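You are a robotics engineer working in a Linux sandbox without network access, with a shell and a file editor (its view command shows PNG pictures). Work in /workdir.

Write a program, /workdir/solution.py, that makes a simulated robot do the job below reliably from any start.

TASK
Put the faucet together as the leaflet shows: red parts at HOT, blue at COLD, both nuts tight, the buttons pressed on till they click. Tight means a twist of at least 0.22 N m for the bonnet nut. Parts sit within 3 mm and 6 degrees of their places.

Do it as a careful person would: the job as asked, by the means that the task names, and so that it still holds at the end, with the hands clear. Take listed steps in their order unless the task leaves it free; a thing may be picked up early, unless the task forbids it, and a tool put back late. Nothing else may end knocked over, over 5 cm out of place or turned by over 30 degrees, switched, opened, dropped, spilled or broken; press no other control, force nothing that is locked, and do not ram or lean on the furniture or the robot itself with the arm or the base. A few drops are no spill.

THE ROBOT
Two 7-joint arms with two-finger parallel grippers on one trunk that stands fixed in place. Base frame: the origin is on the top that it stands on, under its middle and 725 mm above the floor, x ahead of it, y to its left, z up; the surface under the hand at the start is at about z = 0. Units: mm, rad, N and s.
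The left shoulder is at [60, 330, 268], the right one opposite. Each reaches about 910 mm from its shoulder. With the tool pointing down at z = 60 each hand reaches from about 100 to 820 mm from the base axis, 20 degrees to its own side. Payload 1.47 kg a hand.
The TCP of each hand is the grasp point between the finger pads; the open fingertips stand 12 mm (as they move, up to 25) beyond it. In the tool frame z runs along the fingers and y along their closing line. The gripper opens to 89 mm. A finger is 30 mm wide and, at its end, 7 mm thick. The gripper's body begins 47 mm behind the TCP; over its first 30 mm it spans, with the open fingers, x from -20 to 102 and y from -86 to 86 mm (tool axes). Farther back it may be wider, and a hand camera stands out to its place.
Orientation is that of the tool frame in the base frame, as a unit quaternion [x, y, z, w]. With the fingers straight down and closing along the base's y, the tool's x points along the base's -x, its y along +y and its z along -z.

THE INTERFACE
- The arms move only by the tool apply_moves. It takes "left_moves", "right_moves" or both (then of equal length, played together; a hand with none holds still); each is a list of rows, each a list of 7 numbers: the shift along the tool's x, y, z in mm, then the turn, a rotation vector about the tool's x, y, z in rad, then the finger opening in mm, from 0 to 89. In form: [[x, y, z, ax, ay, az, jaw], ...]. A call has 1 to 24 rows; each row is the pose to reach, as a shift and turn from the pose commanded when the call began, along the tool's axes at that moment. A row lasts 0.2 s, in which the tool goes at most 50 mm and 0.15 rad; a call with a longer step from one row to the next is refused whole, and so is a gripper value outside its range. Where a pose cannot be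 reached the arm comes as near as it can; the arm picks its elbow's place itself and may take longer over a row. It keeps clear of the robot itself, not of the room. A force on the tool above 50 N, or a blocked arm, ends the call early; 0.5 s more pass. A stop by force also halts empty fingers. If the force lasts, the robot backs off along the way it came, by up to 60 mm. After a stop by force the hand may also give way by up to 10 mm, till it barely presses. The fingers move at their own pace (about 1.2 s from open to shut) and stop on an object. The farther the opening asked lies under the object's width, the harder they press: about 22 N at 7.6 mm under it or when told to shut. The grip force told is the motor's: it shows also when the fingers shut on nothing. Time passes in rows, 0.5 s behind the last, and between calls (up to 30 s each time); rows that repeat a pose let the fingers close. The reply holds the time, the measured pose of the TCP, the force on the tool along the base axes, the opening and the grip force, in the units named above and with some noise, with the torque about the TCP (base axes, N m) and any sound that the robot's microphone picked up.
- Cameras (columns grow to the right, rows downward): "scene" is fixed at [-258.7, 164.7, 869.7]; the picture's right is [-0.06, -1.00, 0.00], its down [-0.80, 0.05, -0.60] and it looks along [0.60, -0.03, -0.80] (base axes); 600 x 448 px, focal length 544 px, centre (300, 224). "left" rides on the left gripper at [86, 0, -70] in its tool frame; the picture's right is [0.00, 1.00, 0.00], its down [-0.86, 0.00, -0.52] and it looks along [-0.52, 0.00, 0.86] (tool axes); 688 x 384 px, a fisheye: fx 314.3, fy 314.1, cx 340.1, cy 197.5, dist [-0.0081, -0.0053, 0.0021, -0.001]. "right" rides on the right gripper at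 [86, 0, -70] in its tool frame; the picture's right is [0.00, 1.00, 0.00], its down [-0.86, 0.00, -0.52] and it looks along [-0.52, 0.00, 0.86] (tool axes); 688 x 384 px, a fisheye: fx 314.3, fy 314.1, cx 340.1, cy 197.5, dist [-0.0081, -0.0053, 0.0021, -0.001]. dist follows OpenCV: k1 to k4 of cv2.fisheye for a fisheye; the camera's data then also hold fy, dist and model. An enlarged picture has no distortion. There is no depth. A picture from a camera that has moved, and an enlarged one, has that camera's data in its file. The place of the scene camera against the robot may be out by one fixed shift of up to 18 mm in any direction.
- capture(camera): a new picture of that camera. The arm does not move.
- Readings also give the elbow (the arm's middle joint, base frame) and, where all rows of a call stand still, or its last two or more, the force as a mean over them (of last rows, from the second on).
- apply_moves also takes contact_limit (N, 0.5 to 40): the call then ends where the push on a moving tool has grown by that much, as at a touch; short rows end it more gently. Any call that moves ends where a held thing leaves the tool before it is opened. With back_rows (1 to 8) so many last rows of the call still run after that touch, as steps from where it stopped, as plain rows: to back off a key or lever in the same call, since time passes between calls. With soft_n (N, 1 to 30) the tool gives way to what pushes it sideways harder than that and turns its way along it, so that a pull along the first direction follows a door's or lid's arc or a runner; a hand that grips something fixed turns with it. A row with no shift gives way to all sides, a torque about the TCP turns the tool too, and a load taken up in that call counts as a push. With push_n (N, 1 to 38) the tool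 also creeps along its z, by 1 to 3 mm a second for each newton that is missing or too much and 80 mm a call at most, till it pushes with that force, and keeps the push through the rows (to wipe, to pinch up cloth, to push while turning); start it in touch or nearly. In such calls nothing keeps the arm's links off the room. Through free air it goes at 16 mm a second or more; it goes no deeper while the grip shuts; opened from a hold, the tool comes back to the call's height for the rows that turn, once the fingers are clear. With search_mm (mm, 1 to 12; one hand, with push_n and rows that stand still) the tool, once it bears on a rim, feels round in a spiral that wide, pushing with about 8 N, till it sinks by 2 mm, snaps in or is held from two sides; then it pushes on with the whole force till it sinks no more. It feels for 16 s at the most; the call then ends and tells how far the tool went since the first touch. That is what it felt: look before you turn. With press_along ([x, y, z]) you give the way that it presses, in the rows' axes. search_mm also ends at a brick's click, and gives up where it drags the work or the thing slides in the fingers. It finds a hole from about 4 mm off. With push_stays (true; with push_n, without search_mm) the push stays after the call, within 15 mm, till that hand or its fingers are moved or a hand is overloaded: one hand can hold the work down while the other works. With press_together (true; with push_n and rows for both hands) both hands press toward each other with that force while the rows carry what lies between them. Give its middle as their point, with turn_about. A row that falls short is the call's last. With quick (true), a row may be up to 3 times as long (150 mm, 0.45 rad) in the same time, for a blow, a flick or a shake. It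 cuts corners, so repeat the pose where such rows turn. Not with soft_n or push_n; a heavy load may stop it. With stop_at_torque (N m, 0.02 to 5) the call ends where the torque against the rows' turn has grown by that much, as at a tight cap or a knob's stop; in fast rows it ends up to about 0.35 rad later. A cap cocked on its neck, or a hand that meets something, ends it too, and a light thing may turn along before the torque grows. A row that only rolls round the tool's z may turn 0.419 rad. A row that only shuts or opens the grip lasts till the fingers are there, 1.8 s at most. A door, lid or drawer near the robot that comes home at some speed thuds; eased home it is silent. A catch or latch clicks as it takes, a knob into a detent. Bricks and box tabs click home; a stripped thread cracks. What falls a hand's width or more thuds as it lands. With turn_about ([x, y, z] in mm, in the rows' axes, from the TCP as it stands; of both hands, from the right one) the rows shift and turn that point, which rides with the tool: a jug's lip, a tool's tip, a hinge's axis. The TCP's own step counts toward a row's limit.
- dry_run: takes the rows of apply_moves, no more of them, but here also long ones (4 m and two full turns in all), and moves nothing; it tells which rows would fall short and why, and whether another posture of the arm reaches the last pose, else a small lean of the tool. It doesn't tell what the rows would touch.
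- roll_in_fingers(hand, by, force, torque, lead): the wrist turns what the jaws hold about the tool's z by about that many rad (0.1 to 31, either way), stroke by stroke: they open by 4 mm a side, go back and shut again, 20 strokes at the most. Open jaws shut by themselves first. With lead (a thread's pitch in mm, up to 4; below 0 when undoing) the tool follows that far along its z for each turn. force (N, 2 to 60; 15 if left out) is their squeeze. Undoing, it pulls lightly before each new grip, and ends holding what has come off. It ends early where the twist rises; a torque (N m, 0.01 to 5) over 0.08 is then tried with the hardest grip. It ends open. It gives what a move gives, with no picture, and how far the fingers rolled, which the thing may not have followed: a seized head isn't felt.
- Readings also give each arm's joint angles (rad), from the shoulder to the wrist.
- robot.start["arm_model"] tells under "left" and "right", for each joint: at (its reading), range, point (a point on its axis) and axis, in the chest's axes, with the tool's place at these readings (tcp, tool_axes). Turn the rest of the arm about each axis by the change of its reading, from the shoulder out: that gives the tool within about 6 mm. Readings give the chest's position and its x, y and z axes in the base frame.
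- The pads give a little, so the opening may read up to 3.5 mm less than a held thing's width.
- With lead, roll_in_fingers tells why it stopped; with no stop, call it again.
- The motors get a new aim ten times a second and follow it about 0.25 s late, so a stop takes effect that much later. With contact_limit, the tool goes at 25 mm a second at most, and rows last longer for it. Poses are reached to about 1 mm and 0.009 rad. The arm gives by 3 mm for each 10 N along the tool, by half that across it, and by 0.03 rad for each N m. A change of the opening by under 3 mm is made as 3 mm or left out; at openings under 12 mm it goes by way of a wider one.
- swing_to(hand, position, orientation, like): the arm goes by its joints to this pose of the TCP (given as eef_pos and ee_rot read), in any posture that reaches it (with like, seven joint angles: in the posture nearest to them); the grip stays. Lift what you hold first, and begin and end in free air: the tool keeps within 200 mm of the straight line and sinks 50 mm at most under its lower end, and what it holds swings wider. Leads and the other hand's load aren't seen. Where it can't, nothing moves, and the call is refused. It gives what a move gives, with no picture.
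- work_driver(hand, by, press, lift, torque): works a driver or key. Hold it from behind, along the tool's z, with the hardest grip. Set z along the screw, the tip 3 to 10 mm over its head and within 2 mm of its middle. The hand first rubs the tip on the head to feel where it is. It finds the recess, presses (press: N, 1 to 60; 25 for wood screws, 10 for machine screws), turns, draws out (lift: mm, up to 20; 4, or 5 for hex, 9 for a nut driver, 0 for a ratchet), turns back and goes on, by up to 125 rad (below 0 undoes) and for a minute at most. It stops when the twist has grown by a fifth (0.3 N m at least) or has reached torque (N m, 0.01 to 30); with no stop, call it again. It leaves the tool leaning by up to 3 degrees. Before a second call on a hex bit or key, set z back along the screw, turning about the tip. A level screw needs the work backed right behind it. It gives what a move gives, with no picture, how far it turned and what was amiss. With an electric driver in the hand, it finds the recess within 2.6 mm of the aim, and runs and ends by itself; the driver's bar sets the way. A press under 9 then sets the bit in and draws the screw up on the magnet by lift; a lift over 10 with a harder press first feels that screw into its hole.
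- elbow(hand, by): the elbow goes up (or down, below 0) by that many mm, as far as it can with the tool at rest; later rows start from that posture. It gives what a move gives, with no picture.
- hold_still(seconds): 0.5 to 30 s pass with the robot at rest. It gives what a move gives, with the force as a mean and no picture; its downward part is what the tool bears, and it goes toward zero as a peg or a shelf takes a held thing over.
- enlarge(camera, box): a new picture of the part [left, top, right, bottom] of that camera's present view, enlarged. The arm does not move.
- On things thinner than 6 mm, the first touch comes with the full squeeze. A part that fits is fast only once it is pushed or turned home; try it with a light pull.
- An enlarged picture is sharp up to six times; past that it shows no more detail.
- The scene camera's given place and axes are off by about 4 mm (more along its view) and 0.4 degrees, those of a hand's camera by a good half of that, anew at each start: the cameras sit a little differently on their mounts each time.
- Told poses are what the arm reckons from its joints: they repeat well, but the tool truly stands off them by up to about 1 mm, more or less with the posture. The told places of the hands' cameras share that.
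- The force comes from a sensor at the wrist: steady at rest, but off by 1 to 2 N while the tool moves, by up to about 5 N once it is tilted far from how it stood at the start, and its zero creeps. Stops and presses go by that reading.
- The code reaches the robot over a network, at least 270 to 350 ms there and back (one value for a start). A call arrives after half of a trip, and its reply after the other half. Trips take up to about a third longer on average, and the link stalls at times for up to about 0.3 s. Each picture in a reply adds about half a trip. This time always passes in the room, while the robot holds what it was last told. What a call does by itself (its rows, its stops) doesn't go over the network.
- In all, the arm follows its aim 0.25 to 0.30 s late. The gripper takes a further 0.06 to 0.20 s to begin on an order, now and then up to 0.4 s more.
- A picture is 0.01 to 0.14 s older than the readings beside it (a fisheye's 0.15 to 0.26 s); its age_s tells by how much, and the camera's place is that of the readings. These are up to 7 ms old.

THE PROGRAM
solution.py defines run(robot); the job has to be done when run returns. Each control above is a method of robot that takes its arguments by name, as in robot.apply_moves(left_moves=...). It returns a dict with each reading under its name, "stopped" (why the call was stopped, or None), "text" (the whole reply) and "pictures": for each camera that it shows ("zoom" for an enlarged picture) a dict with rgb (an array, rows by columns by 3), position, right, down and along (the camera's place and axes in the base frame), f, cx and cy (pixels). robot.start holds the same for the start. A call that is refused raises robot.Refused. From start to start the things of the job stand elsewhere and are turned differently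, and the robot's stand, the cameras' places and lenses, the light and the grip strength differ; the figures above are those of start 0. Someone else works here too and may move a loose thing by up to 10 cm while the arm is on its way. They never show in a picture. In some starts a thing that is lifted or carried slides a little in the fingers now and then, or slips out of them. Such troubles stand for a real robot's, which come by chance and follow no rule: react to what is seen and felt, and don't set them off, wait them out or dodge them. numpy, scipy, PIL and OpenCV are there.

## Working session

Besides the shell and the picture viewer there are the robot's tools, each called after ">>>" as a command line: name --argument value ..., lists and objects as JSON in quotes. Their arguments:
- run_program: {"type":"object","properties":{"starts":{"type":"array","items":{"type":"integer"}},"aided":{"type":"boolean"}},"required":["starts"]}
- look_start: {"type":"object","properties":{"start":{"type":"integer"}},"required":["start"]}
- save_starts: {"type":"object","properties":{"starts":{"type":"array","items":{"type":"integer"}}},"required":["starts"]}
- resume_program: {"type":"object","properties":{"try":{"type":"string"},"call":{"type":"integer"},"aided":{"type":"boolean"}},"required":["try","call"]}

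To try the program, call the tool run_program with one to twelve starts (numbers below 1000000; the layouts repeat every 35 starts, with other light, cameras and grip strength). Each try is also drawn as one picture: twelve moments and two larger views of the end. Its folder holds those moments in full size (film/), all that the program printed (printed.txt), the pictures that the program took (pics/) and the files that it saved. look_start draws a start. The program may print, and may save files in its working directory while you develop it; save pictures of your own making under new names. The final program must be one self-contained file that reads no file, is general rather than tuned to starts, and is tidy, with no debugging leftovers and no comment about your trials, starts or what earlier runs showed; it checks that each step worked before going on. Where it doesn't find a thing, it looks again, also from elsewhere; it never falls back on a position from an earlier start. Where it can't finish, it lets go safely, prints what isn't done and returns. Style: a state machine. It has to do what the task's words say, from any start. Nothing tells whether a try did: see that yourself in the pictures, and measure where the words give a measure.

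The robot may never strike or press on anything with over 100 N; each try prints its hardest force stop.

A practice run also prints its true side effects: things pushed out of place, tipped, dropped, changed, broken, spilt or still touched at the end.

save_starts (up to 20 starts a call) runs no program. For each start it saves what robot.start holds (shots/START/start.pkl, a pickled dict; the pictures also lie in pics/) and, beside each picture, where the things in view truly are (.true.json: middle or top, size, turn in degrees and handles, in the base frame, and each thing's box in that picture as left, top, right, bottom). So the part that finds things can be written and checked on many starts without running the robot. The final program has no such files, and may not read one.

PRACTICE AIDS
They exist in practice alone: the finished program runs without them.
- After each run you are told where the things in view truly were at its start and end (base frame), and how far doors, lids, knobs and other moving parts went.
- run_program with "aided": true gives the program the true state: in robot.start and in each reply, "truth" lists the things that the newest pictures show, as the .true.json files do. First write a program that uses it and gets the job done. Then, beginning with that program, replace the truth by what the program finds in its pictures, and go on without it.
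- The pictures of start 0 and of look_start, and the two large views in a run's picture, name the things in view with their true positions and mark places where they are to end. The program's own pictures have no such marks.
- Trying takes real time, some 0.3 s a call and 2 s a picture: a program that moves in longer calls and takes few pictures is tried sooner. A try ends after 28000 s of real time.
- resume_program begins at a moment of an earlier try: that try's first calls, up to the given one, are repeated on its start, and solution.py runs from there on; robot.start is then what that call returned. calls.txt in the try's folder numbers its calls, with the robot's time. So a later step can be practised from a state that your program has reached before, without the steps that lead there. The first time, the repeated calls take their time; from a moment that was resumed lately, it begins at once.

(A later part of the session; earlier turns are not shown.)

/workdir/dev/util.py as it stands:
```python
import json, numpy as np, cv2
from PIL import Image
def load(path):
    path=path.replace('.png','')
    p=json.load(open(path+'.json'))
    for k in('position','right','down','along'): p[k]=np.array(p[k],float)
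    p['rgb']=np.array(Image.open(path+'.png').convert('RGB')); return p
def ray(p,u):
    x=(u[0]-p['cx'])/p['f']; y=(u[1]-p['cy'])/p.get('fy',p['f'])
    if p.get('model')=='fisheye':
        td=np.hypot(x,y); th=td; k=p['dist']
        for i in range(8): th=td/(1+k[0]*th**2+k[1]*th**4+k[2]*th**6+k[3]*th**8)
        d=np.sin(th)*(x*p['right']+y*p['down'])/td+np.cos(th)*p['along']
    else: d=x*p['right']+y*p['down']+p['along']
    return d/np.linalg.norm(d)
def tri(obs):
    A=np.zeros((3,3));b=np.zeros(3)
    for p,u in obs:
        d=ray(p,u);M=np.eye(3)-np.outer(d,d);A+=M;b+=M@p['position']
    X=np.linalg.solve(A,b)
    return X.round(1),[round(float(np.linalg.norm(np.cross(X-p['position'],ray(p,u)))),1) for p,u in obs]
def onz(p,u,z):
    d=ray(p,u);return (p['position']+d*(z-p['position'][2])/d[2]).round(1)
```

```bash
cd /workdir/dev; sed -n 1,280p p9_job.py
```

```text
# --------------------------------------------------------------------------
# Taking stock of the loose parts
# --------------------------------------------------------------------------

def locate(part, closeup, place, reach):
    """Sets the pose of a part that lies near the place; returns the match, or None if it isn't there."""
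    shape, place = part.looks, at_height(place, part.ground)
    match = closeup.fit_resting(shape, place, shape.rests[shape is ROD.shape:], reach, part.pose)
    note("locate", part, match)  #dev
    part.level = part.ground
    if match.support < 0.8 and match.filled > 0 and shape is part.kind.shape:
        leaning = closeup.fit_leaning(shape, place, reach, part.pose)
        foot = leaning.pose.world(shape.points)[:, 2].min()
        note("  leaning", leaning, foot)  #dev
        if leaning.credible() and leaning.support > max(0.72, match.support + 0.12) and -10 < foot - part.ground < 20:
            match = leaning
            if foot < part.ground + 8:
                sight = match.pose.world(shape.middle) - closeup.view.position
                match.pose = match.pose.moved(sight * (part.ground - foot) / sight[2])
            else:
                part.level = foot
    if not match.credible():
        return None
    part.pose, part.merit = match.pose, match.score + 0.01 * shape.size
    if part.kind is BUTTON and part.level_axis():
        middle = part.middle()
        yaw = read_letter(closeup.view, middle + BUTTON.shape.middle, part.paint)
        part.lettered = yaw is not None
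        axes = spin(yaw) if part.lettered else turn([0.0, math.pi, 0.0])
        part.pose = BUTTON.shape.resting(axes, at_height(middle, part.level))
    return match


def spun(part, closeup, pose):
    """The pose of a held part, turned about its axis as its lugs or its letter show."""
    shape = part.kind.shape
    if part.kind is CARTRIDGE:
        return closeup.by_lugs(shape, pose)
    yaw = read_letter(closeup.view, pose.world(shape.height * UP), part.paint) if part.lettered else None
    if yaw is None:
        return pose
    return pose.turned(wrap(yaw - bearing(pose.axes[:, 0])) * pose.axes[:, 2], pose.origin)


def identify(bench, arm, places, kinds, reach, support=0.0):
    """Adds the part of one of these kinds that lies near one of the places; tells whether there is one."""
    size = max(kind.shape.size for kind, _ in kinds)
    closeup = bench.closeup(arm, places[0] + 10 * UP, reach + max(size, 37), kinds[0][1])
    found = []
    for (kind, paint), place in itertools.product(kinds, places):
        part = Part(kind, paint, None, place[2])
        match = locate(part, closeup, place, reach)
        if match and match.support > support and bench.bears(part):
            found.append(part)
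    if found:
        bench.enter(max(found, key=lambda part: part.merit))
    return bool(found)


def take_stock(bench, arm, look, feet):
    """Adds the things in the arm's wide view to those that are known."""
    for pixel, kinds, area in bench.spot(look, feet):
        places = bench.levels(look.view, pixel)
        if bench.knows(look.view, pixel) or not places:
            continue
        known = area < 2400 and identify(bench, arm, places, kinds, 45 if kinds[0][0] is ROD else 25)
        if not known and kinds[0][1] and area > 1000:
            bench.note_stranger(look.view, pixel)
            note("stranger", look.view.on_level(pixel, 40), area)  #dev


# --------------------------------------------------------------------------
# The job
# --------------------------------------------------------------------------

class Job:
    """Each state does its piece of the work and returns the next state; a Setback leads to recover."""

    STATIONS = ((330, 170, 540), (250, 170, 560), (430, 170, 560))
    PATIENCE = 14
    MARGINS = ((10, 1.5), (3, 0.5), (1, -1.5))
    TORQUES = (0.34, 0.34, 0.34, 0.34, 0.28)

    def __init__(self, robot):
        self.robot = robot
        self.arms = [Arm(robot, "left", 1), Arm(robot, "right", -1)]
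        self.bench = self.mover = self.planner = self.steps = None
        self.arm = self.part = self.grasp = self.margin = self.hint = None
        self.attempts, self.tight = 0, False
        self.troubles = (Setback, robot.Refused, ValueError, cv2.error)

    @property
    def step(self):
        return self.steps[0]

    # ---- states that look

    def survey(self):
        """Finds the faucet, the leaflet, the block and the parts from above."""
        looks = [Colours(arm.view(arm.lens)) for arm in self.arms]
        for x, y, z in self.STATIONS:
            for arm in 2 * sorted(self.arms, key=lambda arm: arm.sign * arm.tool.origin[1]):
                axes = pointing_down(math.pi, LOOK_DOWN)
                station = Pose([x, arm.sign * y, z] - axes @ arm.mount.origin, axes)
                if station.distance_to(arm.tool) > 5:
                    with contextlib.suppress(self.robot.Refused):
                        arm.swing(station, arm.posture(station))
            looks += [Colours(arm.capture()) for arm in self.arms]
            faucet, hot = find_faucet(looks) or (None, None)
            leaflet = faucet and find_leaflet(looks, faucet)
            block = faucet and find_block(looks, near(faucet.origin, 600) & ~near(faucet.world([*BOARD_MIDDLE, 0]), 120))
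            if leaflet and block:
                break
        else:
            raise Setback("the faucet, its leaflet or the block isn't in sight")
        note("survey", faucet.origin, math.degrees(faucet.yaw), hot, block.origin, leaflet.origin)  #dev
        self.bench = Bench(faucet, leaflet, block, looks)
        self.mover = Mover(self.robot, self.arms, self.bench)
        self.planner = Planner(self.mover)
        sides = ((hot, "HOT"), (-hot, "COLD"))
        self.steps = [Step(kind, *side) for kind in KINDS[:-1] for side in sides] + [Step(ROD, 0, "the middle")]
        self.bench.note_rod()
        for arm, look in zip(self.arms, looks[-2:]):
            take_stock(self.bench, arm, look, [other.foot() for other in self.arms])
        return self.sight_seats

    def sight_seats(self):
        """Each arm finds the seats from several sides, and with them how its camera sits."""
        for arm in self.arms:
            if arm.faucet is None:
                self.arm = arm
                arm.mount_error, arm.faucet = self.seats_by(arm)
                self.bench.faucet = arm.faucet
        self.look_round(lambda: all(self.bench.missing(step.kind, step.paint) <= 0 for step in self.steps),
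                        self.bench.faucet.origin, 350, 6)
        return self.choose

    def search(self):
        """Looks for the step's part, first where it was last; parts that it may have been taken for are seen anew."""
        bench = self.bench
        bench.unseen = bench.open_ground.copy()
        for part in bench.loose:
            part.doubted = part.paint == self.step.paint and not part.mounted
        hint = bench.faucet.origin if self.hint is None else self.hint
        if self.look_round(self.in_stock, hint, 200, 2) or self.comb() or self.look_round(self.in_stock, hint, 250, 14):
            return self.choose
        self.step.setbacks += 3
        self.step.searches += 1
        raise Setback(f"the part for the {self.step} isn't in sight")

    # ---- states that fetch a part

    def choose(self):
        """Picks out the next part and a grip on it."""
        if not self.steps or max(self.step.setbacks, self.step.regrips) >= self.PATIENCE:
            return self.finish
        self.bench.allowance, self.margin = self.MARGINS[0]
        hemmed = self.planner.hemmed_in(self.steps)
        self.grasp = hemmed and self.planner.best_grasp([hemmed], None, self.arm, self.margin)
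        if self.grasp:
            return self.pick
        parts = self.bench.stock(self.step)
        if not parts or not (self.in_stock() or self.step.searches):
            return self.search
        for self.bench.allowance, self.margin in self.MARGINS:
            self.grasp = self.planner.best_grasp(parts, self.step, self.arm, self.margin)
            if self.grasp:
                return self.pick
        self.forget(parts[0])
        raise Setback(f"there is no way to grip the {parts[0]}")

    def pick(self):
        """Looks at the part from close by, grips it and lifts it."""
        grasp, step = self.grasp, self.step
        arm, part = self.arm, self.part = grasp.arm, grasp.part
        wanted = step if step.takes(part) else None
        arm.grip(grasp.opening)
        step.shunned.append(grasp)
        self.mover.travel(arm, grasp.hover)
        step.shunned.pop()
        if not part.mounted:
            self.sight_part(grasp)
        grasp = self.grasp = grasp.renewed()
        if not grasp.approach(self.mover.room(part), self.margin - 1) or not self.planner.leads_on(grasp, wanted):
            raise Setback(f"the {part} needs another grip")
        arm.grip(grasp.opening)
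        way = arm.way(grasp.tool, 5, grasp.hover)
        reached = arm.follow(arm.way(way[1]) + way[2:] + [grasp.tool], contact_limit=6)
        self.forget(part)
        if not reached:
            step.shunned.append(grasp)
            arm.go(grasp.hover)
            raise Setback(f"the hand didn't get down to the {part}")
        tool = arm.tool
        arm.grip(0)
        if not (max(0.5, grasp.width - 4.5) < arm.width < grasp.width + 4 or part.kind is CARTRIDGE and 5 < arm.width < 12):
            step.shunned.append(grasp)
            arm.let_go()
            arm.go(grasp.hover)
            raise Setback(f"the fingers didn't close on the {part}")
        arm.held, arm.held_width, arm.in_hand = part, arm.width, grasp.in_hand(tool)
        self.attempts, self.tight = 0, False
        self.sight_grip(arm)
        if part.looks is not part.kind.shape:
            part.looks, self.bench.rod_in_sleeve = part.kind.shape, False
        if part.mounted and not arm.go(arm.aim.moved(15 * UP), step=5, contact_limit=12):
            return self.check
        arm.go(grasp.hover, step=15)
        return self.insert if wanted and grasp.direct() else self.set_down

    def set_down(self):
        """Puts the held part upright on a free spot, to be gripped anew."""
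        arm, part = self.arm, self.part
        self.inspect(arm)
        tools = itertools.islice(self.planner.resting_places(arm, part, arm.in_hand, arm.width), 12)
        tool = next((tool for tool in tools if self.mover.reach(arm, tool.moved(60 * UP))), None)
        if tool is None:
            raise Setback(f"there is no place to set the {part} down")
        arm.follow([tool.moved(z * UP) for z in (35, 20, 14, 11, 8, 6, 4, 2, 0, -1)], contact_limit=3)
        pose, part.ground, part.level, part.mounted = arm.tool.carrying(arm.in_hand), 0.0, 0.0, False
        if pose.tilt() < part.kind.tipping + 0.1:
            pose = pose.turned(unit(np.cross(pose.axes[:, 2], UP) + 1e-9) * pose.tilt(), pose.world(part.kind.shape.middle))
        part.pose = part.kind.shape.resting(pose.axes, at_height(pose.world(part.kind.shape.middle), 0))
        arm.let_go()
        arm.go(arm.aim.moved(70 * UP), step=20)
        self.bench.loose.append(part)
        self.step.regrips += 1
        self.step.setbacks = min(self.step.setbacks, self.PATIENCE - 5)
        return self.choose

    # ---- states that fit a part

    def insert(self):
        """Lowers the held part into or onto its place."""
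        arm, kind = self.arm, self.step.kind
        self.attempts += 1
        self.line_up(arm)
        self.inspect(arm)
        tool = self.line_up(arm)
        entry = kind.entry - kind.rest
        heights = {*(entry + np.array([16, 12, 8, 5, 2.5, 0, -2, -4])), *np.arange(-5, 10, 2.0), *np.arange(9, entry, 3.5)}
        arm.go(tool.moved((entry + 20) * UP))
        arm.follow([tool.moved(z * UP) for z in sorted(heights, reverse=True)], contact_limit=4)
        note("excess", self.excess())  #dev
        arm.heard = ""
        if self.excess() > 1.5:
            arm.push(8, search_mm=4)
            note("excess after search", self.excess())  #dev
            if self.excess() < entry - 2:
                arm.go(Pose(arm.aim.origin, tool.axes), contact_limit=6)
        if self.excess() > {NUT: 3.0, BUTTON: 2.0}.get(kind, 10.0):
            raise Setback(f"the {self.step} doesn't go down")
        if kind is ROD and not self.captive(arm):
            raise Setback("the rod has missed its tube")
        self.part.pose = Pose(self.step.place(arm.faucet, kind.home), tool.axes @ arm.in_hand.axes)
        return {NUT: self.tighten, BUTTON: self.click}.get(kind, self.check)

    def tighten(self):
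        """Runs the nut down its thread and twists it tight; a twist that comes too soon is tried again."""
        arm, level = self.arm, NUT.rest
        arm.push(4, rows=2)
        for torque in self.TORQUES:
            self.surround_nut(arm, max(level, NUT.home))
            rolled, reason = arm.screw(24, torque=torque)
            level -= rolled * THREAD_LEAD / (2 * math.pi)
            if "twist" in reason and (level < NUT.home - 0.15 or rolled < 0.6):
                self.tight = True
                break
        return self.check

    def loosen(self):
        """Runs a nut that is cocked or slack back off its thread, to be put on anew."""
        arm, part = self.arm, self.part
        arm.grip(2 * NUT.shape.radius + PLAY)
        self.surround_nut(arm, part.level)
        for _ in range(3):
            if "come off" in arm.screw(-24)[1]:
                break
        arm.let_go()
        part.pose, part.level = Pose(self.step.place(arm.faucet, NUT.rest), part.pose.axes), NUT.rest
```

```bash
cd /workdir/dev; sed -n 281,560p p9_job.py
```

```text
        raise Setback(f"the {self.step} didn't get tight")

    def click(self):
        """Presses the button on."""
        self.press(self.arm, (9, 13))
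        note("heard", self.arm.heard)  #dev
        return self.check

    def check(self):
        """Lets go of the part and feels whether it is home."""
        arm, step, part = self.arm, self.step, self.part
        kind = step.kind
        if arm.held:
            arm.let_go()
        self.mover.rise(arm, kind.home + kind.shape.height + 60)
        log_truth(arm, part, part.pose)  #dev
        excess = self.feel_top(arm)
        note("check", part, "felt", excess)  #dev
        if kind is BUTTON and excess is not None and abs(excess) < 5:
            self.press(arm, (12, 20))
            excess = min(excess, 0.0) if "snap" in arm.heard else excess
        self.mover.rise(arm, CRUISE + 8)
        if excess is None or excess < -4:
            self.hint = part.middle()
            raise Setback(f"the {step} isn't there")
        if excess < 2.2 and (self.tight or kind is not NUT):
            self.bench.placed.append(part)
            self.steps.pop(0)
            self.hint = None
            return self.choose
        part.pose, part.level, part.mounted = part.pose.moved(excess * UP), kind.home + excess, True
        self.bench.loose.append(part)
        if kind is NUT and part.engaged():
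            return self.loosen
        if kind is CARTRIDGE:
            part.pose = part.pose.turned(QUARTER * UP, part.pose.origin)
        raise Setback(f"the {step} sits {excess:.1f} mm high")

    # ---- states for trouble and for the end

    def after(self, setback):
        """The state that follows a setback."""
        print(f"Setback: {setback}.")
        if not self.steps:
            return self.finish
        arm, step = self.arm, self.step
        step.setbacks += 1
        if isinstance(setback, Dropped):
            self.hint, arm.held, arm.heard = arm.tool.carrying(arm.in_hand).origin, None, ""
            if step.takes(self.part) and apart(self.hint, step.place(arm.faucet, 0)) < 10:
                self.part.pose = step.result(arm.faucet).pose
                return self.check
        return self.recover if step.setbacks < self.PATIENCE else self.give_up

    def recover(self):
        """Gets the hand into free air and takes the step up again."""
        arm = self.arm
        if arm and arm.held:
            self.mover.rise(arm, HOVER)
            return self.insert if 0 < self.attempts < 3 else self.set_down
        if arm:
            self.mover.rise(arm, 100)
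        return self.choose if all(arm.faucet for arm in self.arms) else self.sight_seats

    def give_up(self):
        """Sets down what is still held: on a free spot, or else right below the hand."""
        arm = self.arm
        if arm and arm.held:
            with self.whatever_happens():
                self.mover.rise(arm, HOVER)
                self.set_down()
        if arm and arm.held:
            with self.whatever_happens():
                arm.go(Pose(at_height(arm.aim.origin, 0), arm.aim.axes), step=5, contact_limit=3)
            with self.whatever_happens():
                arm.let_go()
        return self.finish

    def finish(self):
        """Takes the hands clear and tells what is left to do."""
        for arm in self.arms if self.bench else ():
            other = self.mover.other(arm)
            with self.whatever_happens():
                if not arm.parked:
                    self.mover.rise(arm, CRUISE + 8)
                    self.mover.park(arm, self.mover.parking_places(arm, other.solids(other.joints)))
        if self.steps == []:
            print("The faucet is put together.")
        else:
            print("Not done:", ", ".join(map(str, self.steps or ["the whole faucet"])))

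    # ---- pieces of the states

    def whatever_happens(self):
        return contextlib.suppress(*self.troubles)

    def in_stock(self):
        return self.bench.missing(self.step.kind, self.step.paint) <= 0

    def forget(self, part):
        self.bench.loose.remove(part)
        self.hint = part.middle()

    def seats_by(self, arm):
        """The error in the mount of the arm's camera, and the faucet's frame as that arm finds it."""
        faucet, room, sightings = self.bench.faucet, self.mover.room(), []
        outward = bearing(faucet.origin - arm.chain.shoulder)
        for yaw, height in ((135, 230), (45, 190), (-45, 230), (-135, 190), (-90, 230), (0, 190), (90, 230), (150, 190)):
            tool = Pose(faucet.world([0, 0, height]), pointing_down(outward + arm.sign * math.radians(yaw)))
            if fits(arm, room, tool, 89, 15) is None:
                continue
            self.mover.travel(arm, tool)
            picture = arm.enlarge(faucet.world([0, 0, SEAT_TOP]), 78)
            view = arm.view(picture)
            for side in (1, -1):
                bore = find_bore(view, faucet.world([0, side * SEAT_OFFSET, SEAT_TOP]), faucet.yaw)
                if bore is not None:
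                    sightings.append((picture, arm.tool.axes, side, view.project(bore)))
            found = len(sightings) >= 7 and calibrate(sightings, faucet)
            if found:
                return found
        raise Setback(f"the {arm.name} camera doesn't make out the seats")

    def look_round(self, content, hint, spread, looks):
        """Looks at unseen ground round the hint till content() holds."""
        for _ in range(looks):
            place = None if content() else self.bench.next_sight(hint, spread)
            if place is None:
                break
            next(self.looks_at(place, self.step.searches, 3), None)
        return content()

    def looks_at(self, place, first, count):
        """Looks at the place from one vantage after the other, yielding after each look."""
        for self.arm, tool in itertools.islice(self.mover.vantages(place, self.arm), first, first + count):
            if self.mover.reach(self.arm, tool):
                self.look(self.arm)
                yield self.arm

    def comb(self):
        """Goes over the wooden tops, where pale parts don't stand out in a wide view."""
        kinds = [(self.step.kind, self.step.paint)]
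        for spots, views in zip(self.bench.tops(), (3, 1)):
            for arm in self.looks_at(np.mean(spots, 0), self.step.searches, views):
                for spot in spots:
                    if self.in_stock() or identify(self.bench, arm, [spot], kinds, 48, support=0.7) and self.in_stock():
                        return True
        return False

    def look(self, arm):
        """Takes stock of what the arm's camera shows."""
        bench = self.bench
        arm.grip(89)
        look = Colours(arm.capture())
        block = bench.rod_in_sleeve and bench.missing(ROD, None) > 0 and find_block([look], near(bench.block.origin, 150))
        if block:
            bench.block = block
            bench.note_rod()
        take_stock(bench, arm, look, [other.foot() for other in self.arms])

    def sight_part(self, grasp):
        """Renews the pose of the part that the hand hovers over."""
        part, before = grasp.part, grasp.part.pose
        closeup = self.bench.closeup(grasp.arm, part.middle(), part.kind.shape.size + 22, part.paint)
        if locate(part, closeup, part.middle(), 18):
            if abs(part.pose.tilt() - before.tilt()) > 0.5:
                self.step.shunned.append(grasp)
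                raise Setback(f"the {part} lies otherwise than it seemed")
        elif not self.step.shuns(part):
            self.step.shunned.append(grasp)
            self.forget(part)
            raise Setback(f"the {part} is no longer where it was")

    def sight_grip(self, arm):
        """Sees how the part has come to sit in the fingers, before it is lifted."""
        shape, expected = arm.held.looks, arm.tool.carrying(arm.in_hand)
        closeup = self.bench.closeup(arm, expected.world(shape.middle), shape.size + 14, arm.held.paint)
        match = closeup.fit_gripped(shape, arm.tool, arm.width, expected)
        note("gripped", match.support, (match.pose.origin - expected.origin) @ arm.tool.axes)  #dev
        if match.support > 0.55:
            arm.in_hand = arm.tool.inverse().carrying(spun(arm.held, closeup, match.pose))

    def inspect(self, arm):
        """Sees whether the part has slid in the fingers, and how."""
        part, former = arm.held, arm.tool.carrying(arm.in_hand)
        shape, pivot = part.kind.shape, former.world(self.grasp.point)
        closeup = self.bench.closeup(arm, former.world(shape.middle), shape.size + 14, part.paint)
        stiffness = 0.15 if self.attempts % 2 == 0 else 0.8
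        part.pose = spun(part, closeup, closeup.fit_carried(shape, arm.tool, arm.width, former, pivot, stiffness))
        log_truth(arm, part, part.pose)  #dev
        note("carried", (part.pose.world(self.grasp.point) - pivot) @ arm.tool.axes, np.degrees(rotvec(part.pose.axes @ former.axes.T) @ arm.tool.axes))  #dev
        arm.in_hand = arm.tool.inverse().carrying(part.pose)

    def line_up(self, arm):
        """Brings the held part over its place; returns the tool's pose that puts it there."""
        goal = self.planner.placing(arm, arm.held, arm.in_hand, arm.width, self.step)
        if goal is None:
            self.attempts = 0
            raise Setback(f"the hand has no room at the {self.step}")
        tool = goal.carrying(arm.in_hand.inverse())
        hover = tool.moved((HOVER - self.step.kind.rest) * UP)
        if hover.distance_to(arm.aim) > 25 or hover.angle_to(arm.aim) > 0.3:
            self.mover.travel(arm, hover)
        return tool

    def excess(self):
        """How far the held part is above the height at which it should come to rest."""
        return self.arm.tool.carrying(self.arm.in_hand).origin[2] - self.step.kind.rest

    def captive(self, arm):
        """Whether the held part is held from both sides."""
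        middle, blocked = arm.aim, []
        for side in (1, -1):
            blocked.append(not arm.go(middle.moved(side * 4.5 * middle.axes[:, 1]), step=0.75, contact_limit=2.5))
            note("wiggle", (arm.tool.origin - middle.origin) @ middle.axes)  #dev
            arm.go(middle)
        return all(blocked)

    def over_place(self, arm, height, width):
        """The upright pose of the tool with the fingertips at a height over the step's place."""
        return Pose(self.step.place(arm.faucet, height + tip_depth(width)), pointing_down(yaw_of(arm.aim.axes)))

    def surround_nut(self, arm, level):
        """Sets the fingers squarely round a nut whose foot is at that level, unless they are there."""
        centred = self.over_place(arm, level + NUT.floor, 2 * NUT.shape.radius)
        for _ in range(3):
            if centred.distance_to(arm.tool) < 2 and arm.tool.tilt() > math.pi - 0.03:
                break
            if arm.held:
                arm.let_go()
            arm.go(centred, step=4, contact_limit=6)

    def feel_top(self, arm):
        """How far the top of the step's part is above its due height, or None if the fingertips meet nothing."""
        kind = self.step.kind
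        arm.grip(kind.straddle)
        tool = self.over_place(arm, kind.home + kind.shape.height, arm.width)
        arm.go(tool.moved(60 * UP))
        met = not arm.follow([tool.moved(z * UP) for z in (*range(55, 9, -5), *range(8, -6, -2))], contact_limit=3)
        return arm.tool.origin[2] - tool.origin[2] if met else None

    def press(self, arm, forces):
        """Presses with one force after the other till a snap is heard."""
        for force in forces:
            if "snap" not in arm.heard:
                arm.push(force, rows=4)


def run(robot):
    job = Job(robot)
    log_start(job)  #dev
    state = job.survey
    while state:
        note("STATE", getattr(state, "__name__", ""), job.steps and job.step)  #dev
        try:
            state = state()
        except job.troubles as setback:
            if not isinstance(setback, (Setback, robot.Refused)): note(__import__("traceback").format_exc())  #dev
            note("SETBACK", setback)  #dev
            state = job.after(setback)
```

```bash
cd /workdir/dev; cat t_plan.py; echo ------; cat mdrop.py; echo ------; cat t_mdrop.py; echo -----; cat par.sh; echo ------; cat t_replay.py; echo -----; cat build.py; ls /tmp/fitted.pkl
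```

```text
from lib import *
import time
class Refused(Exception): pass
class Mock:
    Refused=Refused
    def __init__(s,k):
        s.start=pickle.load(open(f'/workdir/shots/{k}/start.pkl','rb')); s.start.pop('truth',None); s.st={k:v for k,v in s.start.items() if k.startswith(('left_','right_'))}; s.t=0; s.swings=0; s.job=None; s.bad=[]
    def rep(s,**k): return dict(s.st,time_s=s.t,stopped=None,text='',**k) if 'stopped' not in k else dict(s.st,time_s=s.t,**k)
    def put(s,h,p,R,q): s.st[h+'_eef_pos']=np.array(p); s.st[h+'_ee_rot']=Rotation.from_matrix(R).as_quat(); s.st[h+'_joint angles']=q
    def swing_to(s,hand,position,orientation,like):
        s.t+=1.2+1.0*np.abs(np.array(like)-s.st[hand+'_joint angles']).max(); s.swings+=1; s.put(hand,position,Rotation.from_quat(orientation).as_matrix(),np.array(like)); return s.rep()
    def apply_moves(s,left_moves=None,right_moves=None,**o):
        h='left' if left_moves else 'right'; rows=np.array(left_moves or right_moves); arm=s.job.arms[h=='right']
        d=np.diff(np.vstack([np.zeros(7),rows]),axis=0); assert np.linalg.norm(d[:,:3],axis=1).max()<=50 and np.linalg.norm(d[:,3:6],axis=1).max()<=.15 and len(rows)<=24
        g=arm.aim.carrying(Pose(rows[-1,:3],turn(rows[-1,3:6]))); stop=None
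        if 'contact_limit' in o and arm.held and apart(g.carrying(arm.in_hand).origin,s.job.step.place(arm.faucet,0))<3 and len(rows)>5: g=g.moved(5*UP); stop='touch'
        q=arm.chain.posture(g.origin,g.axes,arm.joints)
        if q is None: s.bad.append(('unreach',g.origin)); q=arm.joints
        s.put(h,g.origin,g.axes,q); s.t+=.8+.2*len(rows)
        j=rows[-1,6]; s.st[h+'_width']=j if j else s.job.grasp.width
        return s.rep(stopped=stop,text='')
    def roll_in_fingers(s,hand,**k): s.st[hand+'_width']=58; s.t+=90; return dict(s.rep(stopped='twist',text='fingers rolled: 19'),**{'fingers rolled':19})
    def hold_still(s,**k): return s.rep()
NAMES={'cartridge':CARTRIDGE,'nut':NUT,'handle':HANDLE,'button':BUTTON,'rod':ROD}
class J(Job):
    def survey(s):
        looks=[Colours(v) for v in survey_views(s.k)]
        for arm in s.arms:
            axes=pointing_down(math.pi,LOOK_DOWN); st=Pose([330,arm.sign*170,540]-axes@arm.mount.origin,axes); arm.swing(st,arm.posture(st))
        F,hot=find_faucet(looks); Lf=find_leaflet(looks,F); B=find_block(looks,near(F.origin,600)&~near(F.world([25,0,0]),120))
        s.bench=Bench(F,Lf,B,looks); sides=((hot,'HOT'),(-hot,'COLD')); s.mover=Mover(s.robot,s.arms,s.bench); s.planner=Planner(s.mover)
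        s.steps=[Step(kind,*side) for kind in KINDS[:-1] for side in sides]+[Step(ROD,0,'the middle')]; s.bench.note_rod()
        for t in truth(s.k):
            n=t['name'].split(); kind=NAMES.get(n[-1])
            if kind and kind is not ROD:
                ax=spin(math.radians(t['yaw'])) if not t['tilt'] else spin(math.radians(-55))@turn([0,math.radians(t['tilt']),0])
                p=Part(kind,n[0] if n[0] in('red','blue') else None,kind.shape.resting(ax,at_height(t['centre'],0))); p.lettered=kind is BUTTON; s.bench.loose.append(p)
        return s.sight_seats
    def seats_by(s,arm):
        F=s.bench.faucet; out=bearing(F.origin-arm.chain.shoulder)
        for yaw,h in ((135,230),(45,190),(-45,230),(-135,190)):
            tool=Pose(F.world([0,0,h]),pointing_down(out+arm.sign*math.radians(yaw)))
            if fits(arm,s.mover.room(),tool,89,15) is None: print('   calib pose bad',arm.name,yaw)
            else: s.mover.travel(arm,tool)
        return np.zeros(6),F
    def sight_part(s,*a): pass
    def sight_grip(s,*a): pass
    def inspect(s,arm): arm.held.pose=arm.tool.carrying(arm.in_hand)
    def excess(s): return 0
    def captive(s,arm): return True
    def check(s):
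        s.arm.held and s.arm.let_go(); s.mover.rise(s.arm,CRUISE+8); s.bench.placed.append(s.part); s.steps.pop(0); return s.choose
    def search(s): return s.finish
    def pick(s):
        g=s.grasp; s.out.append('%s%s%s(%.0f)'%(g.arm.name[0].upper(),g.part.kind.name[0],'' if g.direct() else ' p%.0f s%.0f'%(math.degrees(g.pitch),g.shift),g.gap)); return Job.pick(s)
def go(k,edit=None):
    t=time.time(); r=Mock(k); j=J(r); j.k=k; j.out=[]; r.job=j; st=j.survey
    while st:
        try: st=st()
        except Setback as e: st=j.after(e)
        if edit and j.bench: edit(j); edit=None
    print(k,' '.join(j.out),'sim %.0f swings %d cpu %.0f'%(r.t,r.swings,time.time()-t),r.bad or '')
if __name__=='__main__':
    for k in map(int,sys.argv[1:]): go(k)
------
# mock planner on the drop dataset: the dropped part, as fitted, must get to its place
from t_plan import *
class JD(J):
    def survey(s):
        st=J.survey(s); e=s.e; b=s.bench; F=b.faucet
        # put the part at the same place relative to the faucet
        rel=e['F'].inverse().carrying(e['pose']); pose=F.carrying(rel); kind=KIND[e['kind']]
        i=[n for n,x in enumerate(s.steps) if x.kind is kind and x.paint==(e['paint'] if kind in(CARTRIDGE,BUTTON) else None)]
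        i=i[e['i']%len(i)]
        for x in s.steps[:i]:
            b.placed.append(x.result(F)); b.loose.remove([p for p in b.loose if x.takes(p)][0])
        s.steps=s.steps[i:i+1]; b.loose=[p for p in b.loose if not s.step.takes(p) and apart(p.middle(),pose.world(kind.shape.middle))>50]
        p=Part(kind,s.step.paint,pose,e['ground']); p.level=e['level']; p.lettered=e['lettered']; b.loose.append(p)
        for a in s.arms: a.faucet=F
        b.rod_in_sleeve=False
        return s.choose
    def set_down(s):
        r=Job.set_down(s); p=s.part; s.out.append('->t%.0f'%math.degrees(p.pose.tilt())); p.lettered=p.kind is BUTTON and p.upright(); return r
    def search(s):
        if s.step.setbacks<5: s.bench.loose.append(s.lost); return s.choose
        return s.finish
    def forget(s,p): s.lost=p; Job.forget(s,p)

def setup(tag):
    e=[e for e in pickle.load(open('/tmp/fitted.pkl','rb')) if e['tag'].split()[0]==tag][0]
    e['F']=Frame(*e['F']); e['pose']=Pose(*e['pose']); k=e['k']%35
    r=Mock(k); j=JD(r); j.k=k; j.e=e; j.out=[]; r.job=j; j.survey(); return j,j.bench.loose[-1]
------
from mdrop import *
if not os.path.exists('/tmp/fitted.pkl'):
    out=[]
    for e in drops():
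        if not e['z']: continue
        b=fake_bench(e['F'],e['B'],e['L']); c=e['centre']; l=e['F'].local(c); kind=KIND[e['kind']]
        if c[2]>50 and abs(abs(l[1])-51)<3 and abs(l[0])<7: continue
        cu=b.closeup(fake_arm(e['z']),c,62,e['paint']); p=Part(kind,e['paint'],None,40 if c[2]>40 else 0)
        m=locate(p,cu,c+[5,-5,0],25)
        if not m: print('not located',e['tag']); continue
        if np.linalg.norm(p.middle()-c)>3.5 or abs(math.degrees(p.pose.tilt())-e['truth']['tilt'])>8: print('off',e['tag'],p.middle()-c,math.degrees(p.pose.tilt()),e['truth']['tilt'])
        out.append(dict(tag=e['tag'],kind=e['kind'],paint=e['paint'],i=e['i'],k=e['k'],F=(e['F'].origin,e['F'].yaw),pose=(p.pose.origin,p.pose.axes),ground=p.ground,level=p.level,lettered=p.lettered))
    pickle.dump(out,open('/tmp/fitted.pkl','wb')); sys.exit()
import io
E=pickle.load(open('/tmp/fitted.pkl','rb'))
if sys.argv[3:]: E=[e for e in E if e['tag'].split()[0] in sys.argv[3:]]
for e in E[int(sys.argv[1])::int(sys.argv[2])]:
    e['F']=Frame(*e['F']); e['pose']=Pose(*e['pose']); k=e['k']%35
    t=time.time(); r=Mock(k); j=JD(r); j.k=k; j.e=e; j.out=[]; r.job=j; st=j.survey; buf=io.StringIO()
    with contextlib.redirect_stdout(buf):
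        while st:
            try: st=st()
            except Setback as x: j.out.append('[%s]'%str(x)[:22]); st=j.after(x)
    print('%-15s'%e['tag'],'OK  ' if j.steps==[] else 'FAIL',e['F'].local(e['pose'].world(KIND[e['kind']].shape.middle)).round(0),'t%.0f'%math.degrees(e['pose'].tilt()),' '.join(j.out),'cpu %.0f'%(time.time()-t),r.bad or '',flush=True)
-----
#!/bin/bash
# par.sh script args : runs "script 0 2 args" and "script 1 2 args" side by side
s=$1; shift; export OMP_NUM_THREADS=1
timeout 560 python3 $s 0 2 "$@" > /tmp/o0 2>&1 & timeout 560 python3 $s 1 2 "$@" > /tmp/o1 2>&1; wait; cat /tmp/o0 /tmp/o1
------
"""t_replay.py kinds part/nparts run...: re-fit the zooms that were used for locate; one line per (zoom, kind, level)"""
from lib import *
import re
def bench_of(run):
    d='/workdir/runs/'+run; fs=[sorted(glob.glob(d+'/pics/*_%s.png'%c)) for c in('left','right')]
    looks=[Colours(View(load(f[i]))) for i in(0,1) for f in fs]
    F,hot=find_faucet(looks); L=find_leaflet(looks,F); B=find_block(looks, near(F.origin, 600) & ~near(F.world([*BOARD_MIDDLE, 0]), 120))
    b=fake_bench(F,B,L); b.hot=hot; b.looks=looks; return b
def items(run):
    b=bench_of(run); Z={z['n']:z for z in zooms(run)}; L=open('/workdir/runs/%s/log.txt'%run).read().splitlines()
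    steps=[Step(k,*s) for k in KINDS[:-1] for s in((b.hot,'HOT'),(-b.hot,'COLD'))]+[Step(ROD,0,'the middle')]; names=[str(s) for s in steps]; state='';pend=[]
    for i,l in enumerate(L):
        p=l.split()
        if p[1]=='STATE':
            state=p[2]; nm=' '.join(p[3:])
            if nm in names: b.placed=[s.result(b.faucet) for s in steps[:names.index(nm)]]
        if p[1]=='calibrate':
            v=[float(x) for x in re.findall(r'-?\d+\.\d*',l)]; b.faucet=Frame([v[7],v[8],0],math.radians(v[9]))
        if p[1]=='zoom' and int(p[2]) in Z:
            ks=[]
            for m in L[i+1:i+14]:
                q=m.split()
                if q[1] not in('locate','leaning'): break
                if q[1]=='locate':
                    k=(KIND[q[3]],q[2]) if q[2] in('red','blue') else (KIND[q[2]],None)
                    if k not in ks: ks.append(k)
            if ks: yield b,state,Z[int(p[2])],ks
if __name__=='__main__':
    want=sys.argv[1].split(','); me,n=map(int,sys.argv[2].split('/')); runs=sorted(d.split('/')[-1] for a in sys.argv[3:] for d in glob.glob('/workdir/runs/'+a))
    for run in runs[me::n]:
        seen=[]
        for b,state,z,ks in items(run):
            if not any(k.name in want for k,_ in ks): continue
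            if state=='search' and sum(np.linalg.norm(z['point']-p)<25 and k==ks[0] for p,k in seen)>=2: continue
            seen.append((z['point'],ks[0]))
            if ks[0][0] is ROD and state=='pick' and z['point'][2]>50: continue
            c=b.closeup(fake_arm(z),z['point'],0,ks[0][1]); hover=state=='pick'
            places=[at_height(z['point'],0 if z['point'][2]<40 else 24 if Room(b.wooden()[1:]).distances([at_height(z['point'],20)])[0]<0 else 40)] if hover else b.levels(c.view,c.view.project(z['point']))
            for (k,paint),pl in itertools.product(ks,places):
                m=c.fit_resting(k.shape,pl,k.shape.rests[k is ROD:],18 if hover else 45 if k is ROD else 25)
                print(run+':%d'%z['n'],state,paint or '-',k.name,int(pl[2]),m,flush=True)
-----
import glob,sys,re
src=''.join(open(f).read() for f in sorted(glob.glob('/workdir/dev/p[0-9]_*.py')))
if sys.argv[1:2]==['final']:
    src=''.join(l for l in src.splitlines(True) if not l.rstrip().endswith('#dev'))
    src=re.sub(r'\n{4,}','\n\n\n',src).rstrip()+'\n'
else:
    src+='\n\n'+open('/workdir/dev/devlog.py').read()
    for extra in sys.argv[2:]: src+='\n\n'+open(extra).read()
open('/workdir/solution.py','w').write(src); compile(src,'solution.py','exec'); print(len(src.splitlines()),'lines')
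/tmp/fitted.pkl
```

```bash
cd /workdir/dev; cat devlog.py; echo -----; cat lib.py; echo ----; cat summ.py; echo ----; cat x_inject.py; cat ed.py
```

```text
import pickle, os, time
np.set_printoptions(precision=2, suppress=True, linewidth=220)
_LOG = {"file": None, "t": 0.0, "zooms": [], "job": None, "n": 0}
_T0 = time.time()
def note(*a):
    _LOG["lines"] = _LOG.get("lines", 0) + 1
    if "DEVLOG" not in os.environ and (time.time() - _T0 > 4200 or _LOG["lines"] > 30000): raise SystemExit("watchdog")
    if _LOG["file"] is None: _LOG["file"] = open(os.environ.get("DEVLOG", "log.txt"), "w")
    f = lambda x: "%.2f" % x if isinstance(x, (float, np.floating)) else str(x)
    _LOG["file"].write("%6.1f " % _LOG["t"] + " ".join(map(f, a)) + "\n"); _LOG["file"].flush()
def log_start(job): _LOG["job"] = job
def log_reply(arm, r):
    _LOG["t"] = r.get("time_s", _LOG["t"]); n = arm.name
    std = ("time_s", "left_", "right_", "chest", "stopped", "stops so far", "left joints", "right joints")
    extra = [l for l in r.get("text", "").split("\n") if l and not l.startswith(std)][:4]
    note("   ->", arm.tool.origin, "yaw %.1f" % math.degrees(yaw_of(arm.tool.axes)), "w", arm.width, "f", r[n + "_wrist_force"], "Tz", r[n + "_torque"][2], "q3", arm.joints[2], (r.get("stopped") or "")[:160], [e[:150] for e in extra] or "")
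def log_zoom(arm, pic, point):
    _LOG["n"] += 1
    note("zoom", _LOG["n"], arm.name, np.asarray(point))
    _LOG["zooms"].append(dict(n=_LOG["n"], arm=arm.name, tool=(arm.tool.origin, arm.tool.axes), width=arm.width, err=arm.mount_error, mount=(arm.mount.origin, arm.mount.axes), point=np.asarray(point),
        held=arm.held and (arm.held.kind.name, arm.held.paint, arm.in_hand.origin, arm.in_hand.axes), position=np.array(pic["position"])))
    pickle.dump(_LOG["zooms"], open("zooms.pkl", "wb"))
def log_truth(arm, part, expected):
    if "truth" not in arm.robot.start: return
    mid = expected.world(part.kind.shape.middle)
    T = arm.robot.capture(camera=arm.name).get("truth", [])
    note("TRUTH expected", mid, "yaw %.1f" % math.degrees(bearing(expected.axes[:, 0])), [(t["name"], t["centre"], t["yaw"], t["tilt"]) for t in T if apart(t["centre"], mid) < 25])
-----
import glob,pickle,json,sys,os
from util import load
for _f in sorted(glob.glob('/workdir/dev/p[0-9]_*.py')): exec(compile(open(_f).read(),_f,'exec'))
from PIL import Image
os.environ.setdefault('DEVLOG','/tmp/devlog.txt'); exec(open('/workdir/dev/devlog.py').read())
np.set_printoptions(precision=2,suppress=True,linewidth=200)
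def truth(k):
    T={}
    for c in ['scene','left','right']:
        for t in json.load(open(f'/workdir/shots/{k}/pics/000_{c}.true.json'))['things']: T[(t['name'],tuple(t['centre']))]=t
    return list(T.values())
def save(name,im): Image.fromarray(im).save('/workdir/pics/'+name+'.png')
def tile(ims,cols):
    h=max(i.shape[0] for i in ims);w=max(i.shape[1] for i in ims)
    S=np.zeros((h*((len(ims)+cols-1)//cols),w*cols,3),np.uint8)
    for i,m in enumerate(ims):
        if m.ndim==2: m=np.dstack([m]*3)
        S[i//cols*h:i//cols*h+m.shape[0],i%cols*w:i%cols*w+m.shape[1]]=m
    return S
def survey_views(k):
    d=(glob.glob(f'/workdir/runs/006_start{k}')+glob.glob(f'/workdir/runs/007_start{k}'))[0]
    s=pickle.load(open(f'/workdir/shots/{k}/start.pkl','rb'))
    return [View(s['pictures'][c]) for c in('left','right')]+[View(load(sorted(glob.glob(d+f'/pics/*_{c}.png'))[-1])) for c in('left','right')]
def corrected(v,p):
    w=View.__new__(View); w.__dict__=dict(v.__dict__); p=np.array(p); w.position=v.position+v.axes@p[:3]; w.axes=v.axes@turn(p[3:6]); return w
def draw(v,im,P,col=(0,255,0),closed=True):
    cv2.polylines(im,[np.round(v.project(P)*16).astype(np.int32)],closed,col,1,cv2.LINE_AA,4)
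CAL0=[2.08,-1.26,-0.66,0,np.radians(.09),0]; F0=Frame([376.08,48.54,0],np.radians(135.1))
CAL19=[-1.1989, 1.807, 2.8013, 0.0063, -0.0028, -0.001]; F19=Frame([375.3,49.74,0],2.3557)
def outl(im,lab,col=(0,255,0)):
    e=(lab!=np.roll(lab,1,0))|(lab!=np.roll(lab,1,1)); im=im.copy(); im[e]=col; return im
def crop(im,u,h):
    x,y=int(u[0]),int(u[1]); p=cv2.copyMakeBorder(im,h,h,h,h,cv2.BORDER_CONSTANT); return p[y:y+2*h,x:x+2*h]
def gam(im,g=.7): return (255*(im/255.)**g).astype(np.uint8)

def show_fit(v,shape,pose,txt='',h=None,size=400,g=.7):
    im=gam(v.rgb,g).copy(); P,N=outline(shape,pose,v)
    for u in v.project(P): cv2.circle(im,(int(round(u[0]*16)),int(round(u[1]*16))),12,(0,255,0),-1,cv2.LINE_AA,4)
    c=pose.world(shape.middle); h=h or int(v.scale(c)*(shape.size+6))
    im=cv2.resize(crop(im,np.clip(v.project(c),0,v.size-1),h),(size,size),interpolation=cv2.INTER_AREA if 2*h>size else cv2.INTER_CUBIC)
    for i,t in enumerate(txt.split('\n')): cv2.putText(im,t,(3,13+14*i),0,.42,(255,255,0),1,cv2.LINE_AA)
    return im


def zooms(run):
    d='/workdir/runs/'+run; Z=pickle.load(open(d+'/zooms.pkl','rb')); fs=sorted(glob.glob(d+'/pics/*zoom*.png'))
    if len(Z)!=len(fs): print('zoom count differs',run,len(Z),len(fs))
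    for z,f in zip(Z,fs):
        z['file']=f; z['tool']=Pose(*z['tool'])
    return Z[:len(fs)]
def zpic(z):
    p=load(z['file'])
    if 'mount' in z: p['position']=z['tool'].origin+camera_axes(p)@(z['mount'][0]@z['mount'][1])
    return p
def zview(z):
    v=corrected_view(zpic(z),z['tool'].axes,z['err'])
    a=Arm.__new__(Arm); a.width=z['width']; a.tool=z['tool']
    return v,a.fingers_in(v)

def drops(pattern='014_*'):
    out=[]
    for d in sorted(glob.glob('/workdir/runs/'+pattern)):
        if not os.path.exists(d+'/drops.pkl'): continue
        run=d.split('/')[-1]; rec=pickle.load(open(d+'/drops.pkl','rb')); Z={z['n']:z for z in zooms(run)}
        for i,e in enumerate(rec['drops']):
            if e['centre'] is None or e['centre'][2]<0: continue
            e.update(run=run,i=i,z=Z.get(e['zoom']),F=Frame(*rec['faucet']),B=Frame(*rec['block']),L=Frame(*rec['leaflet']),centre=np.array(e['centre'],float),k=int(run.split('start')[1]))
            e['tag']='%s.%d %s'%(run.split('start')[1],i,e['kind']); out.append(e)
    return out

KIND={k.name:k for k in KINDS}
def fake_bench(F,B,L):
    b=Bench.__new__(Bench); b.faucet,b.block,b.leaflet=F,B,L; b.loose=[];b.placed=[];b.strangers=[]; b.rod_in_sleeve=False; b.allowance=10
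    b.back=F.local(L.world([[-LEAFLET_HALF[0],s*LEAFLET_HALF[1],0] for s in(1,-1)]))[:,0].min()
    b.points=np.dstack([*np.meshgrid(GRID_X,GRID_Y,indexing="ij"),np.zeros((len(GRID_X),len(GRID_Y)))]); b.unseen=np.ones(b.points.shape[:2],bool); return b
def fake_arm(z,held=None):
    a=Arm.__new__(Arm); a.width=z['width']; a.tool=z['tool']; a.mount_error=z['err']; a.held=held; a.enlarge=lambda *x:zpic(z); return a
----
import sys,re,glob
for d in sorted(sum((glob.glob('/workdir/runs/'+a) for a in sys.argv[1:]),[])):
    L=open(d+'/log.txt').read().splitlines(); print('==',d.split('/')[-1],L[-1][:7])
    felt=[];turned=[];step=''
    for l in L:
        t,_,r=l.strip().partition(' ')
        if r.startswith('STATE'): step=r[6:]
        if r.startswith('SETBACK'): print('  ',t,step,'|',r[:150])
        elif r.startswith('excess') and (float(r.split()[-1])>1.5 or 'search' in r or float(r.split()[-1])<-1.5): print('  ',t,step,'|',r)
        elif r.startswith(('carried','gripped')):
            v=[float(x) for x in re.findall(r'-?\d+\.\d*',r)]
            if r[0]=='c' and max(map(abs,v))>.9 or r[0]=='g' and (v[0]<.65 or max(map(abs,v[1:]))>2): print('  ',t,step,'|',r)
        elif r.startswith('steady') and float(r.split()[1])<.65: print('  ',t,step,'|',r)
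        elif r.startswith('TRUTH'):
            e=[float(x) for x in re.search(r'\[([^\]]*)\]',r).group(1).split()]; c=[[float(x) for x in m.split(',')] for m in re.findall(r"', \[([^\]]*)\]",r)]
            d=min((sum((a-b)**2 for a,b in zip(e,x))**.5 for x in c),default=99)
            if d>2.3: print('  ',t,step,'| off %.1f'%d,r[:170])
        elif r.startswith('check'): felt.append(r.split()[-1])
        elif r.startswith('turned'): turned.append(r[-9:-2] if 'rose to the torque' in r else r)
        elif r.startswith('stranger'): print('  ',t,r)
        elif r.startswith('heard') and 'snap' not in r: print('  ',t,'no snap')
        elif r.startswith('calibrate'):
            res=[abs(float(x)) for x in r[r.rfind('[')+1:-1].split()]
            if max(res)>.4: print('  ',t,'calib res',max(res),len(res)//2)
        elif r.startswith('->') or ' -> ' in l[:14]:
            x=r[r.find('q3')+8:]
            x=re.sub(r'.(left|right) joints allow[^\]]*\].,? ?','',x); x=re.sub(r"stopped in row \d+ \(\w+ hand\): the force on the tool changed by as much as was asked[^\[]*",'',x).strip()
            if len(x)>4 and not re.search(r'heard: snap.\]|fingers rolled|mean|since the first touch|twist at the',x): print('  ',t,step,'|',x[:200])
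    print('   felt',' '.join(felt),'| turned',turned)
----
DROPS = 2
_insert, _tighten, _line_up = Job.insert, Job.tighten, Job.line_up
def _rng(job):
    if not hasattr(job, "rng"):
        job.rng = np.random.default_rng(int(abs(job.bench.block.origin[0]) * 70 + abs(job.bench.block.origin[1]) * 10))
        job.drop_plan = set(job.rng.choice(9, DROPS, replace=False, p=np.array([1] * 8 + [2]) / 10).tolist())
        job.rod_miss = job.rng.uniform() < 0.4; job.nut_redo = job.rng.uniform() < 0.2
        note("INJECT", job.drop_plan, job.rod_miss, job.nut_redo)
    return job.rng
def insert(self):
    rng = _rng(self); idx = 9 - len(self.steps); arm = self.arm
    if idx in self.drop_plan and self.attempts == 0:
        self.drop_plan.remove(idx)
        goal = self.planner.placing(arm, arm.held, arm.in_hand, arm.width, self.step)
        if goal is not None:
            hover = goal.carrying(arm.in_hand.inverse()).moved((HOVER - self.step.kind.rest) * UP)
            f = rng.uniform(0.05, 1); here = arm.aim.origin
            g = Pose(at_height(here + f * (hover.origin - here), hover.origin[2] + rng.uniform(0, 15)), hover.axes if f > .5 else arm.aim.axes)
            if self.mover.reach(arm, g):
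                part = arm.held; arm.held = None; arm.jaw = min(89., arm.width + 12)
                d = unit(at_height(hover.origin - here, 0) + 1e-3) * rng.uniform(0, 25)
                arm.follow([g.moved(d * k) for k in (-1, -1, -.5, .5, 1.5)])
                arm.grip(0); note("INJECTED DROP", part, g.origin, f)
                raise Dropped("injected drop of the %s" % part)
    return _insert(self)
def line_up(self, arm):
    tool = _line_up(self, arm)
    if self.step.kind is ROD and self.rod_miss and self.attempts == 1:
        note("INJECTED MISS"); return tool.moved(10 * heading(arm.faucet.yaw + math.pi * 0.9))
    return tool
def tighten(self):
    r = _tighten(self)
    if self.nut_redo: self.nut_redo = self.tight = False; note("INJECTED SLACK")
    return r
Job.insert, Job.line_up, Job.tighten = insert, line_up, tighten
def edit(f,*pairs):
    s=open(f).read()
    for a,b in zip(pairs[::2],pairs[1::2]):
        assert s.count(a)==1,(f,a,s.count(a)); s=s.replace(a,b)
    open(f,'w').write(s)
def between(f,a,b,new):
    s=open(f).read(); assert s.count(a)==1,(a,s.count(a)); i=s.index(a); j=s.index(b,i+len(a)) if b else len(s)
    open(f,'w').write(s[:i]+new+s[j:])
```

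```bash
cd /workdir/dev; export OMP_NUM_THREADS=1; (timeout 550 python3 t_plan.py 0 1 2 3 4 5 6 7 8 9 > /tmp/a 2>&1 &  timeout 550 python3 t_plan.py 10 11 12 13 14 15 16 17 18 19 > /tmp/b 2>&1; wait); cat /tmp/a /tmp/b | cut -c1-220
```

```text
The faucet is put together.
0 Rc(25) Lc p-15 s0(17) Lc(92) Ln(44) Ln(16) Lh p8 s-11(8) Lh(84) Rh p30 s0(11) Rh(39) Lb(64) Lb(14) Lr(25) sim 511 swings 57 cpu 11 
The faucet is put together.
1 Rc(3) Rc(44) Rn(24) Rn(16) Rh(8) Rh(2) Rb(2) Rb(27) Lr(25) sim 436 swings 44 cpu 9 
The faucet is put together.
2 Rb p8 s0(8) Rc(24) Rc(36) Rn(69) Rn(35) Rh(86) Rh(21) Rb(64) Rb(20) Rr(25) sim 462 swings 49 cpu 9 
The faucet is put together.
3 Rc(10) Lc(40) Rn(24) Rn(88) Rh(34) Rh p-15 s0(20) Rh(62) Rb(15) Rb(102) Rr(25) sim 461 swings 48 cpu 8 
The faucet is put together.
4 Rc(26) Rc(47) Rn(102) Rn(95) Rh(33) Rh p-15 s0(25) Rh(53) Rb(41) Rb(42) Rr(25) sim 452 swings 47 cpu 12 
The faucet is put together.
5 Rc(6) Lc(25) Rn(71) Rn(25) Rh(28) Rh(8) Rb(38) Rb(95) Rr(25) sim 453 swings 48 cpu 8 
The faucet is put together.
6 Lc(5) Lc(32) Rn(27) Ln(2) Rh(27) Rh(26) Rb(9) Rb(105) Rr(25) sim 450 swings 46 cpu 10 
The faucet is put together.
7 Rc(30) Rc(40) Rn(5) Ln(5) Lh(51) Rh(55) Lb(83) Lb(19) Lr(25) sim 453 swings 45 cpu 9 
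The faucet is put together.
8 Lc(78) Lc(54) Ln(21) Ln p-8 s11(8) Ln(67) Lh(23) Lh(55) Lb(21) Lb(96) Lr(25) sim 465 swings 49 cpu 10 
The faucet is put together.
9 Lc(43) Lc(30) Ln(5) Rn p-30 s-7(6) Rn(38) Rh(17) Rh(10) Rb(11) Rb(26) Lr(25) sim 468 swings 53 cpu 10 
The faucet is put together.
10 Lc(35) Lc(5) Rn(31) Rn(41) Rh(29) Rh(9) Rb(29) Rb(82) Rr(25) sim 436 swings 45 cpu 8 
The faucet is put together.
11 Lc(83) Lc(20) Ln(31) Ln(29) Lh(13) Lh p8 s0(10) Lh(61) Lb(23) Lb(71) Lr(25) sim 453 swings 47 cpu 8 
The faucet is put together.
12 Rc(35) Lc(5) Rn(70) Rn(82) Rh(24) Rh p30 s0(57) Rh(67) Rb(34) Lb(53) Lr(25) sim 453 swings 48 cpu 8 
The faucet is put together.
13 Lc(26) Lc(20) Ln(21) Rn(23) Rh(16) Rh(4) Rb(11) Rb(32) Lr(25) sim 448 swings 46 cpu 8 
The faucet is put together.
14 Rc(31) Rc(41) Rn(40) Rn(52) Rh(93) Rh p8 s0(21) Rh(91) Rb(23) Rb(71) Rr(25) sim 449 swings 45 cpu 8 
The faucet is put together.
15 Lc(22) Lc(94) Ln(26) Rn(38) Rh(27) Rh(57) Rb(24) Lb(95) Lr(25) sim 443 swings 47 cpu 9 
The faucet is put together.
16 Rb p0 s7(5) Rc(44) Rc(7) Rn(44) Rn(81) Rh(103) Rh p-30 s0(12) Rh(63) Rb(86) Rb(82) Rr(25) sim 475 swings 48 cpu 9 
The faucet is put together.
17 Rc(45) Rc(26) Rn(9) Rn(36) Rh(35) Rh(44) Rb(26) Rb(70) Lr(25) sim 440 swings 45 cpu 9 
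The faucet is put together.
18 Lc(30) Lc(20) Ln(14) Ln(5) Lh(63) Rh(32) Rb(15) Rb(31) Lr(25) sim 461 swings 47 cpu 13 
The faucet is put together.
19 Lc(34) Lc(17) Ln(18) Ln p-30 s-11(15) Ln(70) Lh(38) Lh p8 s-11(9) Lh(40) Lb(46) Lb(38) Lr(25) sim 477 swings 48 cpu 10 
```

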